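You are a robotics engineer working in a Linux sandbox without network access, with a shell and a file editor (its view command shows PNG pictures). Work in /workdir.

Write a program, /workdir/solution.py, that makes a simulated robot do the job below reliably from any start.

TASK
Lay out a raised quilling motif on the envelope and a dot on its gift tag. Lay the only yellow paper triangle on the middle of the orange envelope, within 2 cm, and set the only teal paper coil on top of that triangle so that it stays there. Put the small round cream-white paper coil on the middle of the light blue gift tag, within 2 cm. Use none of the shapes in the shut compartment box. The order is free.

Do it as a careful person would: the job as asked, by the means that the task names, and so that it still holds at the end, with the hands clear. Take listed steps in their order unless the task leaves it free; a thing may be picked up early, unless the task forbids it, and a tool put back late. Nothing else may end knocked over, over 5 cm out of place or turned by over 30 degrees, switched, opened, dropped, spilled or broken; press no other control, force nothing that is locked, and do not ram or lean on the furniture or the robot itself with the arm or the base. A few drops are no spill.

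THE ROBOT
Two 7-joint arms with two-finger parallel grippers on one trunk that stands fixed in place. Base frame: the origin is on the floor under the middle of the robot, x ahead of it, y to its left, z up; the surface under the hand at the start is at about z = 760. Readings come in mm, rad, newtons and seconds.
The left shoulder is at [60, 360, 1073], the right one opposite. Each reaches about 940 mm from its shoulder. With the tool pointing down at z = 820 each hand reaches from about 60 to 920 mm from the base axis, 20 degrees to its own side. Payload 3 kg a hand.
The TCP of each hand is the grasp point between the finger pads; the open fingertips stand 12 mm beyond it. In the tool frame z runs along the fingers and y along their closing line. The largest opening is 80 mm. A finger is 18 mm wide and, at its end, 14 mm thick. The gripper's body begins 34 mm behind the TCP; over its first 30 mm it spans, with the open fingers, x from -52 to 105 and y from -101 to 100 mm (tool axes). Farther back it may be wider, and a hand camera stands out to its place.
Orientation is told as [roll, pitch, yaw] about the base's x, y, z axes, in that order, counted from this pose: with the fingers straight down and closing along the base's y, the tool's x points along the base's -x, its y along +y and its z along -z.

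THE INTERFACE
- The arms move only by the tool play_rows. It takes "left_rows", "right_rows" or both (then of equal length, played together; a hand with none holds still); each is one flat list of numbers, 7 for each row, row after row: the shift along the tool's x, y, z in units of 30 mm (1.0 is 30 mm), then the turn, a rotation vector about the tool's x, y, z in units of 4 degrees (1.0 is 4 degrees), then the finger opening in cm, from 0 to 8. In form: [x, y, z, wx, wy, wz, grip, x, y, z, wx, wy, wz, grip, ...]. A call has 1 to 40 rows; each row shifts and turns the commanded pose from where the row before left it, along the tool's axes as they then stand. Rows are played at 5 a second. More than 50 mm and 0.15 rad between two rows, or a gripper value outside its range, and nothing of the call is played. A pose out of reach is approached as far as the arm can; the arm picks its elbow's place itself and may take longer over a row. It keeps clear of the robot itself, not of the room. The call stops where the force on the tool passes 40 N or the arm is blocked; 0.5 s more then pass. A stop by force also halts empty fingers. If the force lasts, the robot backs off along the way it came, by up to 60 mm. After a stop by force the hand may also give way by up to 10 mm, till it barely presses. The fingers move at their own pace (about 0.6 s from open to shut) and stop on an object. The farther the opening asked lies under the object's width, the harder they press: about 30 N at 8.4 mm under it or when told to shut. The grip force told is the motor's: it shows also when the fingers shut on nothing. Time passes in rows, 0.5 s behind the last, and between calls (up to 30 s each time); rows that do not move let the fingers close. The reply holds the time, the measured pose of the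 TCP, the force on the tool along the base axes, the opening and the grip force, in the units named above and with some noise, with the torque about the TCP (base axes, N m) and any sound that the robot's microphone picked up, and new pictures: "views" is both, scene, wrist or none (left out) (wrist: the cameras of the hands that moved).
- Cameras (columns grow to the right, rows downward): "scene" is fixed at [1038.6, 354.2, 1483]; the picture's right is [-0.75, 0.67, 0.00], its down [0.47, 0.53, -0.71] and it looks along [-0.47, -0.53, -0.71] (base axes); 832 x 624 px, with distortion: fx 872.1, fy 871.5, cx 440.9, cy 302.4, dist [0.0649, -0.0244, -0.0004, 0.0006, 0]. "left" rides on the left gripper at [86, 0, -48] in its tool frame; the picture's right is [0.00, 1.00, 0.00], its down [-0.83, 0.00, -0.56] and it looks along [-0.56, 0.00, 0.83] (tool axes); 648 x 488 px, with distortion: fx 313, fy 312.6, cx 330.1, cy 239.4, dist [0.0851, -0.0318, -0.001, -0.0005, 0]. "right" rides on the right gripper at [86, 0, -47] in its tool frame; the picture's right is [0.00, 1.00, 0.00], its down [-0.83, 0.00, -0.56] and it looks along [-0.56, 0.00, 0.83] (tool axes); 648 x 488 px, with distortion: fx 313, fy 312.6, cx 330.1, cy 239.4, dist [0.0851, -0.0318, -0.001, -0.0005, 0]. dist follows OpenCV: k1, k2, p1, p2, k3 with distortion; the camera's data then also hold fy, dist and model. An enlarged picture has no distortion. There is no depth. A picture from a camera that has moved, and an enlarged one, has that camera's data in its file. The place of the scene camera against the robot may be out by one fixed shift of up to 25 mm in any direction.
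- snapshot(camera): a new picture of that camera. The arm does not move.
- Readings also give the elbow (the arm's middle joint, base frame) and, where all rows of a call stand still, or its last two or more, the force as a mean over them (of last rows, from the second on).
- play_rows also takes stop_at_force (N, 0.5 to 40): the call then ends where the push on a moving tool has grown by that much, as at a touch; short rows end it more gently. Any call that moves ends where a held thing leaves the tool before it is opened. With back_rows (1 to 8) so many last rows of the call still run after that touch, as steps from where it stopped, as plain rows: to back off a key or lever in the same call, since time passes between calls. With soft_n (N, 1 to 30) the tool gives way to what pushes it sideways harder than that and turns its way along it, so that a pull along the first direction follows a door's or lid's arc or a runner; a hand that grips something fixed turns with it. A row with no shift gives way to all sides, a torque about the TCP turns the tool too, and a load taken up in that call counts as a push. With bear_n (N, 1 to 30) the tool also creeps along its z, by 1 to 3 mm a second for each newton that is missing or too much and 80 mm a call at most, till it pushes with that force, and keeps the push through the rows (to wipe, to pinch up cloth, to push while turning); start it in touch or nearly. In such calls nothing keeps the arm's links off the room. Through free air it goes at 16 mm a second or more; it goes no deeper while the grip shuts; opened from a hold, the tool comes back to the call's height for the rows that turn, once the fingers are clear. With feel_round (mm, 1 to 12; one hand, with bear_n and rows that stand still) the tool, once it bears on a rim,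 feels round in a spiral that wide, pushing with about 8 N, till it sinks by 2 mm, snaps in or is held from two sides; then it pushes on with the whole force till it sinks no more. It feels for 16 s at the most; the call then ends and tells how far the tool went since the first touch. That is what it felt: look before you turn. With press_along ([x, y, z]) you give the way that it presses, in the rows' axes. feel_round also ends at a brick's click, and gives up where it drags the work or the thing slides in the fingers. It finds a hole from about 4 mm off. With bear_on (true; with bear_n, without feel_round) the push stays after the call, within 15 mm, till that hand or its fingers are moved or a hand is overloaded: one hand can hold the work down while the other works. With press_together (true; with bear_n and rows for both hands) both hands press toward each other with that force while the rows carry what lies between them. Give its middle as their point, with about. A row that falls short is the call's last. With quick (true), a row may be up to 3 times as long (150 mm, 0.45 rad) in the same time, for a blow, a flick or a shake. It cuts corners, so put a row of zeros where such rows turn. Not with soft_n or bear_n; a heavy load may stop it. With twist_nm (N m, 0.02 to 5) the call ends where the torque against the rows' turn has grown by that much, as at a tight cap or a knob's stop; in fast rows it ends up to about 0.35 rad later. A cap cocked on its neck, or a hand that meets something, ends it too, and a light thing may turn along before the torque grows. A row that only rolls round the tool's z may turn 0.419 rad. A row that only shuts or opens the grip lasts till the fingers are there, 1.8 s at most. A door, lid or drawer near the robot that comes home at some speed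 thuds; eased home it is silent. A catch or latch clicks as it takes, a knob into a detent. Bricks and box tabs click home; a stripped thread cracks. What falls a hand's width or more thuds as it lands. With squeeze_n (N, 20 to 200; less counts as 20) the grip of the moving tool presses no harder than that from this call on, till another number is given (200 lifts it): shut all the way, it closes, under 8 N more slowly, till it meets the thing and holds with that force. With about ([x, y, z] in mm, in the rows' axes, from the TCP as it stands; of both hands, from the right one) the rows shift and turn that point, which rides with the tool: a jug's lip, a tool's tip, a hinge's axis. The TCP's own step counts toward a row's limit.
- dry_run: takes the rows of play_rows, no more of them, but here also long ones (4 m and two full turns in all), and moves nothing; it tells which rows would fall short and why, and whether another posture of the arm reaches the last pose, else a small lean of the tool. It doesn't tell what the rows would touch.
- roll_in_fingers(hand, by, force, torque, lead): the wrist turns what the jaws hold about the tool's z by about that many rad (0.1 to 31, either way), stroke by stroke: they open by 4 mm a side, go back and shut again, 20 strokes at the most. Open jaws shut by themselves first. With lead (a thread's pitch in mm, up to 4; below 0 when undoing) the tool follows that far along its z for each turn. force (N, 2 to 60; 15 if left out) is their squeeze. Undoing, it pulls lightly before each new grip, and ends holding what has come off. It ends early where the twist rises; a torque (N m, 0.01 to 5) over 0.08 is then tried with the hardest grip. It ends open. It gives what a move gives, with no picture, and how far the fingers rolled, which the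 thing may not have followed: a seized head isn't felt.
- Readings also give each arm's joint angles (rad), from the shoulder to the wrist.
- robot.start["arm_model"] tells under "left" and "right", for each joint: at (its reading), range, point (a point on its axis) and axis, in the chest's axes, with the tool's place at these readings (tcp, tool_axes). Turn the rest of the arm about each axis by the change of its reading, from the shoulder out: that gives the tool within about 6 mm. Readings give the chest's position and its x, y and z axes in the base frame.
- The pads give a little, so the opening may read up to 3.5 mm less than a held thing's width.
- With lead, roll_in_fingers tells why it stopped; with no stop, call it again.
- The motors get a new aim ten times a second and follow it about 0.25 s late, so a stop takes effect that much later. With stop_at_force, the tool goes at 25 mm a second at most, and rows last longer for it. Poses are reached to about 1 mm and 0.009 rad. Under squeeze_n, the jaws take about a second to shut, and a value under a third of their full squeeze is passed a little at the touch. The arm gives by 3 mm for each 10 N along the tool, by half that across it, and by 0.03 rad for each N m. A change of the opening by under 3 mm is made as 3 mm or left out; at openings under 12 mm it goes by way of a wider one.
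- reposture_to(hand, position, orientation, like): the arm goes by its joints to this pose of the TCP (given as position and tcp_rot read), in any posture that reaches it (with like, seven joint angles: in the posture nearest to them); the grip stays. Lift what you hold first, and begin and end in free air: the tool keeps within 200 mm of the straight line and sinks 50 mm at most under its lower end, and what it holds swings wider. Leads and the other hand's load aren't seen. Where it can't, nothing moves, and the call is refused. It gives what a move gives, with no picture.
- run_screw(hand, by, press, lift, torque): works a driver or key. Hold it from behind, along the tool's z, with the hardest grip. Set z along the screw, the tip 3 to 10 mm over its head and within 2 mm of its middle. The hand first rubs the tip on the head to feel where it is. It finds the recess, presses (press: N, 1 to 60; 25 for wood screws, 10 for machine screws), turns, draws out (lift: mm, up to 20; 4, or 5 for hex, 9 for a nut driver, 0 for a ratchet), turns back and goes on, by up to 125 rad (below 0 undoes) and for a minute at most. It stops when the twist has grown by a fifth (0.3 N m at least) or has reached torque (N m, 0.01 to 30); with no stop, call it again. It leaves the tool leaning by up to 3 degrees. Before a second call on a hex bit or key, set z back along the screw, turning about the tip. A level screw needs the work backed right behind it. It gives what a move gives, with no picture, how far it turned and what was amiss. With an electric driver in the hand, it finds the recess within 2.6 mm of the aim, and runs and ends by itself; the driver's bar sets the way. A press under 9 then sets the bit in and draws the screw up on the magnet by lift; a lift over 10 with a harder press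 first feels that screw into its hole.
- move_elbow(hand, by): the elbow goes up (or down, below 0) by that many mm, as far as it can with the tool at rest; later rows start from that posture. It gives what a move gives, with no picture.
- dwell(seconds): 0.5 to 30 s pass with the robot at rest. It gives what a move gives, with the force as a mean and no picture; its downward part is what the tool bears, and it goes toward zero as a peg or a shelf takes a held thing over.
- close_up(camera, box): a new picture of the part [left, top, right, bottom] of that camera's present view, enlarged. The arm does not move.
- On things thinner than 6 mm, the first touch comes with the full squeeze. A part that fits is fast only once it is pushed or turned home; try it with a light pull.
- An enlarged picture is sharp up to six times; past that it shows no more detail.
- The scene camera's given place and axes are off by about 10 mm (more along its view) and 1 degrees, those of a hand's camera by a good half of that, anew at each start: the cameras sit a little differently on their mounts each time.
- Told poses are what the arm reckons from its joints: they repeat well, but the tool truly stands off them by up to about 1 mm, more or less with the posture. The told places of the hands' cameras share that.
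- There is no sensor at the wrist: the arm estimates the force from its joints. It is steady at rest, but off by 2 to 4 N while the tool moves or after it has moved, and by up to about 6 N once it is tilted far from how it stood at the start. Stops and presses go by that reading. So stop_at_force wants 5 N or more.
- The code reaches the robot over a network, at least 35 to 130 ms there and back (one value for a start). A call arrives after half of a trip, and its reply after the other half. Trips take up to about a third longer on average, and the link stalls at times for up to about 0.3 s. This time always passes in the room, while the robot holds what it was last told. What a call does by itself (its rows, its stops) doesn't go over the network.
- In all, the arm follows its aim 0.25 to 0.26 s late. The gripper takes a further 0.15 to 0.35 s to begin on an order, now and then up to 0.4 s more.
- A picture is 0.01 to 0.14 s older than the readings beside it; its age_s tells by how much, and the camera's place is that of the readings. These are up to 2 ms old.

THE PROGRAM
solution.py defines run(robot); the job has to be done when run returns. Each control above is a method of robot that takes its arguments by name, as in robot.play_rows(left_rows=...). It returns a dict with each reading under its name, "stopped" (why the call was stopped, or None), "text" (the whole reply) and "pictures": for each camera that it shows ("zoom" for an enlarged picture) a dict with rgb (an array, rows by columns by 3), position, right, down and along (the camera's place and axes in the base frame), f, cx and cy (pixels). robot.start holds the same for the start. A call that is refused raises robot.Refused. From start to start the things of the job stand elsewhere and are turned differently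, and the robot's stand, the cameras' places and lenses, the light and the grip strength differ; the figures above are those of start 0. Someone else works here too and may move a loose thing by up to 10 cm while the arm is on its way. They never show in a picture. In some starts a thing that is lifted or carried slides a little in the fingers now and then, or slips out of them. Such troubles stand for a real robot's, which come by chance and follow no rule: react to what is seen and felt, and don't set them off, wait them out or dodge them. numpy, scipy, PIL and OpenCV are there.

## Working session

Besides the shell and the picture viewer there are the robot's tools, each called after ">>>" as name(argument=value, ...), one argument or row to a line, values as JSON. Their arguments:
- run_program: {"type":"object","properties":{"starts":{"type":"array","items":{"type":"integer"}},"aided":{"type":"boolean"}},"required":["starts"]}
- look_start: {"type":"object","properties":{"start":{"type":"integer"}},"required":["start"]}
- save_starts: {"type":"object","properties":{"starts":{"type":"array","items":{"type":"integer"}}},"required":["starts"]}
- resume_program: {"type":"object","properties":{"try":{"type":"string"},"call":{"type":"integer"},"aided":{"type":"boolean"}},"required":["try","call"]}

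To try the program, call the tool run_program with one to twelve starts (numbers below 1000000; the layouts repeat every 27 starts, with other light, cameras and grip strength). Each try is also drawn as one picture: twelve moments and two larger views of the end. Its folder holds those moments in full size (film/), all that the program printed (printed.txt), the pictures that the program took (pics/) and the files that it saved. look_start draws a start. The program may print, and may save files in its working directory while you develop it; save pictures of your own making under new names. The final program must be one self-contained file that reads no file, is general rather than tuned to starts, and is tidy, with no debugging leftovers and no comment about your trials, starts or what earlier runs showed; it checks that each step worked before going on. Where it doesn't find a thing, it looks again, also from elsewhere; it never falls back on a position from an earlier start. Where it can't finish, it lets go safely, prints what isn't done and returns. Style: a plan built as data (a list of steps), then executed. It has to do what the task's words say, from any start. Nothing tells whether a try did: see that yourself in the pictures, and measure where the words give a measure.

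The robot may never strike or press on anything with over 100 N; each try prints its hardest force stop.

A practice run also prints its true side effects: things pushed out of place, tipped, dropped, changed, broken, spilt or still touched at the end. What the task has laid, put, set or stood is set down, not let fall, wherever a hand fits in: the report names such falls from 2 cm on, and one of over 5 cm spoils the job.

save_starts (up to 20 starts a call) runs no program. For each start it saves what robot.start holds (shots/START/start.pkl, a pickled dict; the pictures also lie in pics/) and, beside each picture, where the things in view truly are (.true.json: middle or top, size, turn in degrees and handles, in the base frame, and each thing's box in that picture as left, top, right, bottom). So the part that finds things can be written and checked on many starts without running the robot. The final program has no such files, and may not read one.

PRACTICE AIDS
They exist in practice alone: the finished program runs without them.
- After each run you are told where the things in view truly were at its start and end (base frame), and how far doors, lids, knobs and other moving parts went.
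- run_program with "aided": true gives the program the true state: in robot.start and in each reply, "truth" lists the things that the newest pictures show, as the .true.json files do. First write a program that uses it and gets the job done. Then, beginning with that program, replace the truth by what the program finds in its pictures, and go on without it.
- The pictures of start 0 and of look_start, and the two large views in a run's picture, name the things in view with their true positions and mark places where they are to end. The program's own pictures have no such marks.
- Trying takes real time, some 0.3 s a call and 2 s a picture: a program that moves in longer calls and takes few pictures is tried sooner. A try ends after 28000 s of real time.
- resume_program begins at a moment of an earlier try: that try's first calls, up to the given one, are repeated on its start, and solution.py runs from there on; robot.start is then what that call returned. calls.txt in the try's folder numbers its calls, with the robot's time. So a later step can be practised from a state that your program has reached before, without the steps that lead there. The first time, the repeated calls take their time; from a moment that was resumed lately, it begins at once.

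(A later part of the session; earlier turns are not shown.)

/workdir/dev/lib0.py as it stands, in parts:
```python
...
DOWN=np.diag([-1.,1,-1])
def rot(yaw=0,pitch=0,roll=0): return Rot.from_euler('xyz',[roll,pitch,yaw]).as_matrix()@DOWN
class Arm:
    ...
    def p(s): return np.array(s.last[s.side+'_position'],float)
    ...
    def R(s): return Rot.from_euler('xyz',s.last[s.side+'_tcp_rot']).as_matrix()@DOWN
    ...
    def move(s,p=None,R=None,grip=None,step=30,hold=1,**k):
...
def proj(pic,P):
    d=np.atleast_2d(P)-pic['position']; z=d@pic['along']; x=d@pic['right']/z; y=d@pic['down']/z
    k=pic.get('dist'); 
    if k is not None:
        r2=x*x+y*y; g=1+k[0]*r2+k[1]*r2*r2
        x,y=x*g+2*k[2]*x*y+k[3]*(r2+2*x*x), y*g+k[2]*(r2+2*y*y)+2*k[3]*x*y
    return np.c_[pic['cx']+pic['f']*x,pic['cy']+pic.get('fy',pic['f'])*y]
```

```bash
cd /workdir; cat runs/005_start0/printed.txt | cut -c1-520
```

```text
right move [ 450. -400. 1000.] err [ 0.2 -0.3 -0.1] [ 0.    -0.002  0.   ] F [-1.2, 1.7, 0.7] w 80.0 0.1 None t 2.2
left move [500. 250. 780.] err [ 0.4 -0.2  0. ] [0.    0.    0.002] F [-0.9, 1.8, 0.3] w 20.5 0.1 None t 4.8
left move [500.  250.  774.5] err [0.2 0.1 0.4] [-0.     0.002  0.002] F [0.0, 1.6, 0.9] w 20.5 0.0 None t 6.1
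left move [500.  250.  770.5] err [-0.1  0.4  1.7] [-0.     0.002  0.002] F [0.1, 1.8, 1.2] w 20.5 0.1 stopped in row 9 (left hand): the force on the tool changed by as much as was asked; the commanded pose now lies on the row's line, as far along as the tool got t 8.4
   TEXT: ["left joints allow a turn about the tool's z of: [4.712, -2.618]", "stopped in row 9 (left hand): the force on the tool changed by as much as was asked; the commanded pose now lies on the row's line, as far along as the tool got"] ['stopped', 'text', 't', "left joints allow a turn about the tool's z of", 'stopped in row 9 (left hand)', 'pictures']
left move [499.9 250.4 772.2] err [0. 0. 0.] [0. 0. 0.] F [0.0, 1.7, 1.4] w 20.2 0.1 None t 9.8
left move [500. 250. 780.] err [ 0.3  0.2 -0.3] [-0.     0.002  0.002] F [-0.2, 0.0, -2.6] w 20.5 0.0 None t 10.7
left move [500.  250.  774.5] err [-0.2  0.2  0.7] [-0.     0.002  0.002] F [-0.7, 0.5, -0.4] w 20.5 0.0 None t 12.1
left move [500. 250. 768.] err [-0.3  0.   4.1] [-0.     0.002  0.002] F [-2.4, 0.9, 0.8] w 20.5 0.2 stopped in row 8 (left hand): the force on the tool changed by as much as was asked; the commanded pose now lies on the row's line, as far along as the tool got t 14.2
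   TEXT: ["left joints allow a turn about the tool's z of: [4.712, -2.618]", "stopped in row 8 (left hand): the force on the tool changed by as much as was asked; the commanded pose now lies on the row's line, as far along as the tool got"] ['stopped', 'text', 't', "left joints allow a turn about the tool's z of", 'stopped in row 8 (left hand)', 'pictures']
left move [499.7 250.  772.1] err [0.1 0.  0. ] [0. 0. 0.] F [-2.4, 0.9, 0.5] w 20.5 0.1 None t 15.6
left move [500. 250. 780.] err [ 0.  -0.6 -0.3] [-0.    -0.002 -0.009] F [-0.1, -0.5, -2.2] w 20.5 0.0 None t 16.5
left move [500.  250.  774.5] err [0.6 0.4 0.5] [-0.    -0.002 -0.007] F [0.3, -0.5, -0.8] w 20.5 0.1 None t 17.9
left move [500. 250. 768.] err [0.5 0.2 4.3] [-0.    -0.002 -0.007] F [0.2, 0.2, 1.5] w 20.5 0.0 stopped in row 13 (left hand): the force on the tool changed by as much as was asked; the commanded pose now lies on the row's line, as far along as the tool got t 21.1
   TEXT: ["left joints allow a turn about the tool's z of: [4.712, -2.618]", "stopped in row 13 (left hand): the force on the tool changed by as much as was asked; the commanded pose now lies on the row's line, as far along as the tool got"] ['stopped', 'text', 't', "left joints allow a turn about the tool's z of", 'stopped in row 13 (left hand)', 'pictures']
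left move [500.5 250.2 772.3] err [0.  0.1 0. ] [0. 0. 0.] F [0.1, 0.2, 1.0] w 20.5 0.1 None t 22.5
left move [500. 250. 780.] err [-0.3  0.3  0.3] [ 0.    -0.002  0.   ] F [0.0, 1.0, 1.2] w 20.5 0.0 None t 23.4
left move [500.  250.  774.5] err [ 0.3 -0.1 -0.3] [ 0.    -0.002  0.   ] F [-0.1, 2.1, 0.2] w 20.5 0.1 None t 24.8
left move [500. 250. 768.] err [-0.1 -0.2  4.3] [0.    0.    0.002] F [0.9, 0.7, 0.5] w 20.5 0.1 stopped in row 19 (left hand): the force on the tool changed by as much as was asked; the commanded pose now lies on the row's line, as far along as the tool got t 29.1
   TEXT: ["left joints allow a turn about the tool's z of: [4.712, -2.618]", "stopped in row 19 (left hand): the force on the tool changed by as much as was asked; the commanded pose now lies on the row's line, as far along as the tool got"] ['stopped', 'text', 't', "left joints allow a turn about the tool's z of", 'stopped in row 19 (left hand)', 'pictures']
left move [499.9 249.8 772.3] err [0. 0. 0.] [ 0.    -0.002  0.   ] F [0.8, 0.6, 0.5] w 20.5 0.1 None t 30.5
left move [500. 250. 780.] err [-0.2 -0.1  0.3] [ 0.    -0.002  0.   ] F [1.7, 0.5, -0.6] w 20.5 0.0 None t 31.5
left move [500.  250.  774.5] err [-0.2 -0.1  0.4] [ 0.    -0.002  0.   ] F [-0.6, -0.6, -0.2] w 20.5 0.3 None t 32.8
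left move [500. 250. 768.] err [0.3 0.1 4.5] [ 0.    -0.002  0.002] F [-0.8, -1.0, -0.2] w 20.5 0.3 stopped in row 7 (left hand): the force on the tool changed by as much as was asked; the commanded pose now lies on the row's line, as far along as the tool got t 34.8
   TEXT: ["left joints allow a turn about the tool's z of: [4.712, -2.618]", "stopped in row 7 (left hand): the force on the tool changed by as much as was asked; the commanded pose now lies on the row's line, as far along as the tool got"] ['stopped', 'text', 't', "left joints allow a turn about the tool's z of", 'stopped in row 7 (left hand)', 'pictures']
left move [500.3 250.1 772.5] err [0. 0. 0.] [-0.    -0.    -0.002] F [-0.6, -1.1, -0.6] w 20.5 0.1 None t 36.1
left move [500. 250. 780.] err [0.2 0.2 0. ] [ 0.    -0.002  0.   ] F [-0.8, 0.1, -0.1] w 20.5 0.1 None t 37.1
left move [500.  250.  774.5] err [-0.6 -0.3 -0.3] [ 0.    -0.002  0.   ] F [-0.5, -1.3, 0.9] w 20.5 0.0 None t 38.5
left move [500. 250. 768.] err [-0.6 -0.3  4.3] [ 0.    -0.002  0.002] F [0.0, 0.0, -0.5] w 20.5 0.1 stopped in row 9 (left hand): the force on the tool changed by as much as was asked; the commanded pose now lies on the row's line, as far along as the tool got t 40.8
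   TEXT: ["left joints allow a turn about the tool's z of: [4.712, -2.618]", "stopped in row 9 (left hand): the force on the tool changed by as much as was asked; the commanded pose now lies on the row's line, as far along as the tool got"] ['stopped', 'text', 't', "left joints allow a turn about the tool's z of", 'stopped in row 9 (left hand)', 'pictures']
left move [499.4 249.7 772.3] err [0.  0.1 0. ] [-0.    -0.    -0.002] F [0.1, 0.0, -0.5] w 20.5 0.1 None t 42.2
left move [500. 250. 780.] err [ 0.1  0.2 -0.4] [ 0.    -0.002  0.   ] F [0.0, -0.6, -2.0] w 20.5 0.1 None t 43.1
left move [500.  250.  774.5] err [ 0.5 -0.4 -0.2] [ 0.    -0.002  0.   ] F [-1.5, -1.3, 1.0] w 20.5 0.0 None t 44.5
left move [500. 250. 771.] err [ 0.5 -0.5  1.3] [ 0.    -0.002  0.002] F [-2.2, 0.2, 4.0] w 20.5 0.0 None t 46.9
   TEXT: ["left joints allow a turn about the tool's z of: [4.712, -2.618]"] ['stopped', 'text', 't', "left joints allow a turn about the tool's z of", 'pictures']
left move [500. 250. 771.] err [ 0.5 -0.5  1.3] [ 0.    -0.002  0.002] F [-2.0, 0.2, 3.9] w 20.5 0.0 None t 48.2
left move [500. 250. 780.] err [ 0.3 -0.4  0.3] [ 0.    -0.002  0.   ] F [-0.9, 0.5, -0.4] w 20.5 0.0 None t 49.2
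left move [500. 250. 774.] err [ 0.  -0.1  0.3] [ 0.    -0.002  0.   ] F [-1.1, 0.5, 1.6] w 20.5 0.1 None t 50.7
left move [500. 250. 774.] err [ 0.   0.  -0.4] [ 0.    -0.002  0.002] F [-0.7, 0.4, 2.6] w 20.5 0.1 None t 52.5
   TEXT: ["left joints allow a turn about the tool's z of: [4.712, -2.618]"] ['stopped', 'text', 't', "left joints allow a turn about the tool's z of", 'pictures']
left move [500. 250. 774.] err [ 0.   0.  -0.5] [ 0.    -0.002  0.002] F [-0.8, 0.4, 2.5] w 20.5 0.0 None t 53.8
left move [500. 250. 830.] err [-0.4 -0.2 -0.9] [ 0.    -0.002  0.002] F [0.2, 0.3, -0.6] w 20.5 0.1 None t 55.0
[750, -50, 810] 0 {'stopped': None, 'text': 'every row is in reach', 'every row is in reach': '', 'pictures': {}}
[750, -50, 774] 0 {'stopped': None, 'text': 'every row is in reach', 'every row is in reach': '', 'pictures': {}}
[750, -50, 774] -0.5 {'stopped': None, 'text': 'every row is in reach', 'every row is in reach': '', 'pictures': {}}
[750, -50, 774] 1.0 {'stopped': None, 'text': 'every row is in reach', 'every row is in reach': '', 'pictures': {}}
[760, -60, 774] 0 {'stopped': None, 'text': 'left hand would fall short: row 1 (row 1: the arm is stretched; short by 16.0 mm and 0.0 rad; no clear posture reaches the last pose from here; it does with the tool turned by [0.0, -0.524, 0.0] rad about the base axes)', 'left hand would fall short': 'row 1 (row 1: the arm is stretched; short by 16.0 mm and 0.0 rad; no clear posture reaches the last pose from here; it does with the tool turned by [0.0, -0.524, 0.0] rad about the base axes)', 'pictures': {}}
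[790, -60, 774] 0 {'stopped': None, 'text': 'left hand would fall short: row 1 (row 1: the arm is stretched; short by 43.0 mm and 0.0 rad; no clear posture reaches the last pose from here)', 'left hand would fall short': 'row 1 (row 1: the arm is stretched; short by 43.0 mm and 0.0 rad; no clear posture reaches the last pose from here)', 'pictures': {}}
[790, -60, 830] 0 {'stopped': None, 'text': 'left hand would fall short: row 1 (row 1: the arm is stretched; short by 38.0 mm and 0.0 rad; no clear posture reaches the last pose from here)', 'left hand would fall short': 'row 1 (row 1: the arm is stretched; short by 38.0 mm and 0.0 rad; no clear posture reaches the last pose from here)', 'pictures': {}}
[250, -100, 790] 0 {'stopped': None, 'text': 'every row is in reach', 'every row is in reach': '', 'pictures': {}}
[500, -300, 790] 0 {'stopped': None, 'text': 'left hand would fall short: row 1 (row 1: the arm would meet the other arm; short by 29.0 mm and 0.0 rad; no clear posture reaches the last pose from here; it does with the tool turned by [-0.192, -0.192, 0.0] rad about the base axes)', 'left hand would fall short': 'row 1 (row 1: the arm would meet the other arm; short by 29.0 mm and 0.0 rad; no clear posture reaches the last pose from here; it does with the tool turned by [-0.192, -0.192, 0.0] rad about the base axes)
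[250, 300, 790] 0 {'stopped': None, 'text': 'left hand would fall short: row 1 (row 1: joint 4 at its end (1 is at the shoulder); short by 35.0 mm and 0.0 rad; another posture of the arm reaches the last pose)', 'left hand would fall short': 'row 1 (row 1: joint 4 at its end (1 is at the shoulder); short by 35.0 mm and 0.0 rad; another posture of the arm reaches the last pose)', 'pictures': {}}
[500, 100, 790] 1.6 {'stopped': None, 'text': 'every row is in reach', 'every row is in reach': '', 'pictures': {}}
[500, 100, 790] -1.6 {'stopped': None, 'text': 'every row is in reach', 'every row is in reach': '', 'pictures': {}}
left move [750. -50. 830.] err [-0.9  0.2 -0.1] [0. 0. 0.] F [-1.1, 0.6, 0.2] w 20.5 0.1 None t 59.2
   TEXT: ["left joints allow a turn about the tool's z of: [4.363, -1.571]"] ['stopped', 'text', 't', "left joints allow a turn about the tool's z of", 'pictures']
left move [750. -50. 790.] err [-0.6  0.1  0. ] [ 0.    -0.002  0.   ] F [0.2, -0.3, 0.9] w 20.5 0.1 None t 60.4
   TEXT: ["left joints allow a turn about the tool's z of: [4.189, -1.571]"] ['stopped', 'text', 't', "left joints allow a turn about the tool's z of", 'pictures']
left move [780. -50. 830.] err [-28.9  -0.2 -37.1] [0. 0. 0.] F [0.4, 1.5, -0.9] w 20.5 0.1 None t 61.1
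   TEXT: ['left hand out of reach, approached as far as the arm can: row 1 (row 1: the arm is stretched; short by 21.0 mm and 0.0 rad)', "left joints allow a turn about the tool's z of: [4.189, -1.571]"] ['stopped', 'text', 't', 'left hand out of reach, approached as far as the arm can', "left joints allow a turn about the tool's z of", 'pictures']
left move [500. 250. 830.] err [-28.1   0.8 -36.1] [-0.002 -0.002  0.002] F [-1.0, 1.1, -0.8] w 20.5 0.0 None t 65.0
```

```bash
cd /workdir; df -h . | tail -1; cat > dev/e4.py <<'E'
SH={'left':np.array([60,360.]),'right':np.array([60,-360.])}
def run(robot):
    log=[]; state={'T':robot.start['truth'][:5]}
    L=Arm(robot,'left'); R=Arm(robot,'right')
    names=['tri','env','teal','cream','tag']
    def note(o):
        T=o.get('truth')
        if T:
            for n,a,b in zip(names,state['T'],T):
                if np.linalg.norm(np.array(a['centre'])-b['centre'])>1.5 or abs(a['tilt']-b['tilt'])>3 or abs(a['yaw']-b['yaw'])>5:
                    print('      *',n,a['centre'],a['yaw'],'->',b['centre'],b['yaw'],'tilt',b['tilt'])
            state['T']=T[:5]
    def P(n): return np.array(state['T'][names.index(n)]['centre'])
    def keep(a,o,key,label):
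        pic=dict(o['pictures'][key]); pic['rgb']=cv2.imencode('.png',pic['rgb'])[1]
        note(o); log.append(dict(label=label,side=a.side,p=a.p,R=a.R,pic=pic,truth=state['T'],width=a.last[a.side+'_gripper_width']))
    def mv(a,p=None,yaw=None,label=None,**k):
        o=a.move(p,None if yaw is None else rot(yaw),views='wrist' if label else 'none',**k); note(o)
        e=a.p-a.cp; a.cp=a.cp+e*(1 if np.linalg.norm(e)>1.3 else .5)
        if label: keep(a,o,a.side,label)
        return o
    def zoom(a,X,label,half=60):
        pic=dict(robot.start['pictures'][a.side]); p0=np.array(robot.start[a.side+'_position']); R0=Rot.from_euler('xyz',robot.start[a.side+'_tcp_rot']).as_matrix()@DOWN
        D=a.R@R0.T
        pic['position']=a.p+D@(pic['position']-p0)
        for k in ('right','down','along'): pic[k]=D@pic[k]
        u,v=proj(pic,X)[0]; u=np.clip(u,half,648-half); v=np.clip(v,half*.75,488-half*.75)
        keep(a,robot.close_up(camera=a.side,box=[int(u-half),int(v-half*.75),int(u+half),int(v+half*.75)]),'zoom',label)
    def view(a,n,yaw,ahead,z,label):
        X=P(n); mv(a,[X[0]+ahead*np.cos(yaw),X[1]+ahead*np.sin(yaw),z],yaw); zoom(a,P(n),label+':'+n)
    def centroid():
        t=state['T'][0]; y=np.radians(t['yaw']); return np.array(t['centre'])-2*np.array([np.cos(y),np.sin(y),0]),y
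    def transfer(a,n,dest):
        for attempt in range(3):
            if n=='tri':
                c,y=centroid(); opts=[(y+np.radians(-17+d)+np.pi)%np.pi-np.pi/2 for d in (0,112,-112)]; yaw=min(opts,key=abs)
            else: yaw=0
            view(a,n,yaw,50,830,'top')
            view(a,n,yaw,0,805,'hover')
            c=centroid()[0] if n=='tri' else P(n)
            mv(a,[c[0],c[1],790],yaw,grip=32 if n=='tri' else 22)
            mv(a,[c[0],c[1],775],step=8)
            mv(a,[c[0],c[1],769],step=.5,stop_at_force=5); z0=a.p[2]; a.cp=a.p
            mv(a,a.p+[0,0,1.1])
            mv(a,grip=0,squeeze_n=20,hold=3); 
            mv(a,[c[0],c[1],807],step=10); zoom(a,a.p+[0,0,-10],'held:'+n)
            if a.last[a.side+'_gripper_width']<3: continue
            g=dest()
            o=mv(a,[g[0],g[1],807],step=20,label='carry:'+n)
            if a.last[a.side+'_gripper_width']<3 or o['stopped']: continue
            g=dest()
            mv(a,[g[0],g[1],g[2]+17],step=10)
            mv(a,[g[0],g[1],g[2]+9],step=.5,stop_at_force=5); zoom(a,a.p+[0,0,-10],'down:'+n)
            w=a.last[a.side+'_gripper_width']
            mv(a,grip=w+12,hold=3)
            mv(a,[g[0],g[1],807],step=10)
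            if w<3: continue
            view(a,n,0,0,840,'check')
            return
    def envgoal():
        g=P('env'); d=g[:2]-SH['left']; r=np.linalg.norm(d); g[:2]=SH['left']+d*min(1,794/r); g[2]=761; return g
    mv(R,[370,-200,1000],0,'survey'); mv(L,[370,200,1000],0,'survey')
    mv(R,[620,-220,1000],0,'survey2'); mv(R,[450,-450,1000]); mv(L,[620,200,1000],0,'survey2')
    for yaw,ah,z in ((-.8,50,830),(.8,50,830),(0,20,900)): view(L,'tri',yaw,ah,z,'cal')
    e=P('env'); mv(L,[e[0]-72,e[1],950],0,'sheet:env')
    transfer(L,'tri',envgoal)
    transfer(L,'teal',lambda:centroid()[0]+[0,0,2])
    mv(L,[e[0]-72,e[1],950],0,'sheet:env')
    mv(L,[450,450,1000])
    for yaw,ah,z in ((-.8,50,830),(.8,50,830),(0,20,900)): view(R,'cream',yaw,ah,z,'cal')
    e=P('tag'); mv(R,[e[0]-55,e[1],920],0,'sheet:tag')
    transfer(R,'cream',lambda:P('tag'))
    mv(R,[e[0]-55,e[1],920],0,'sheet:tag')
    pickle.dump(log,open('log.pkl','wb'))
E
cat dev/lib0.py dev/e4.py > solution.py
```

```text
/dev/vda        252G  1.6G   80G   2% /
```

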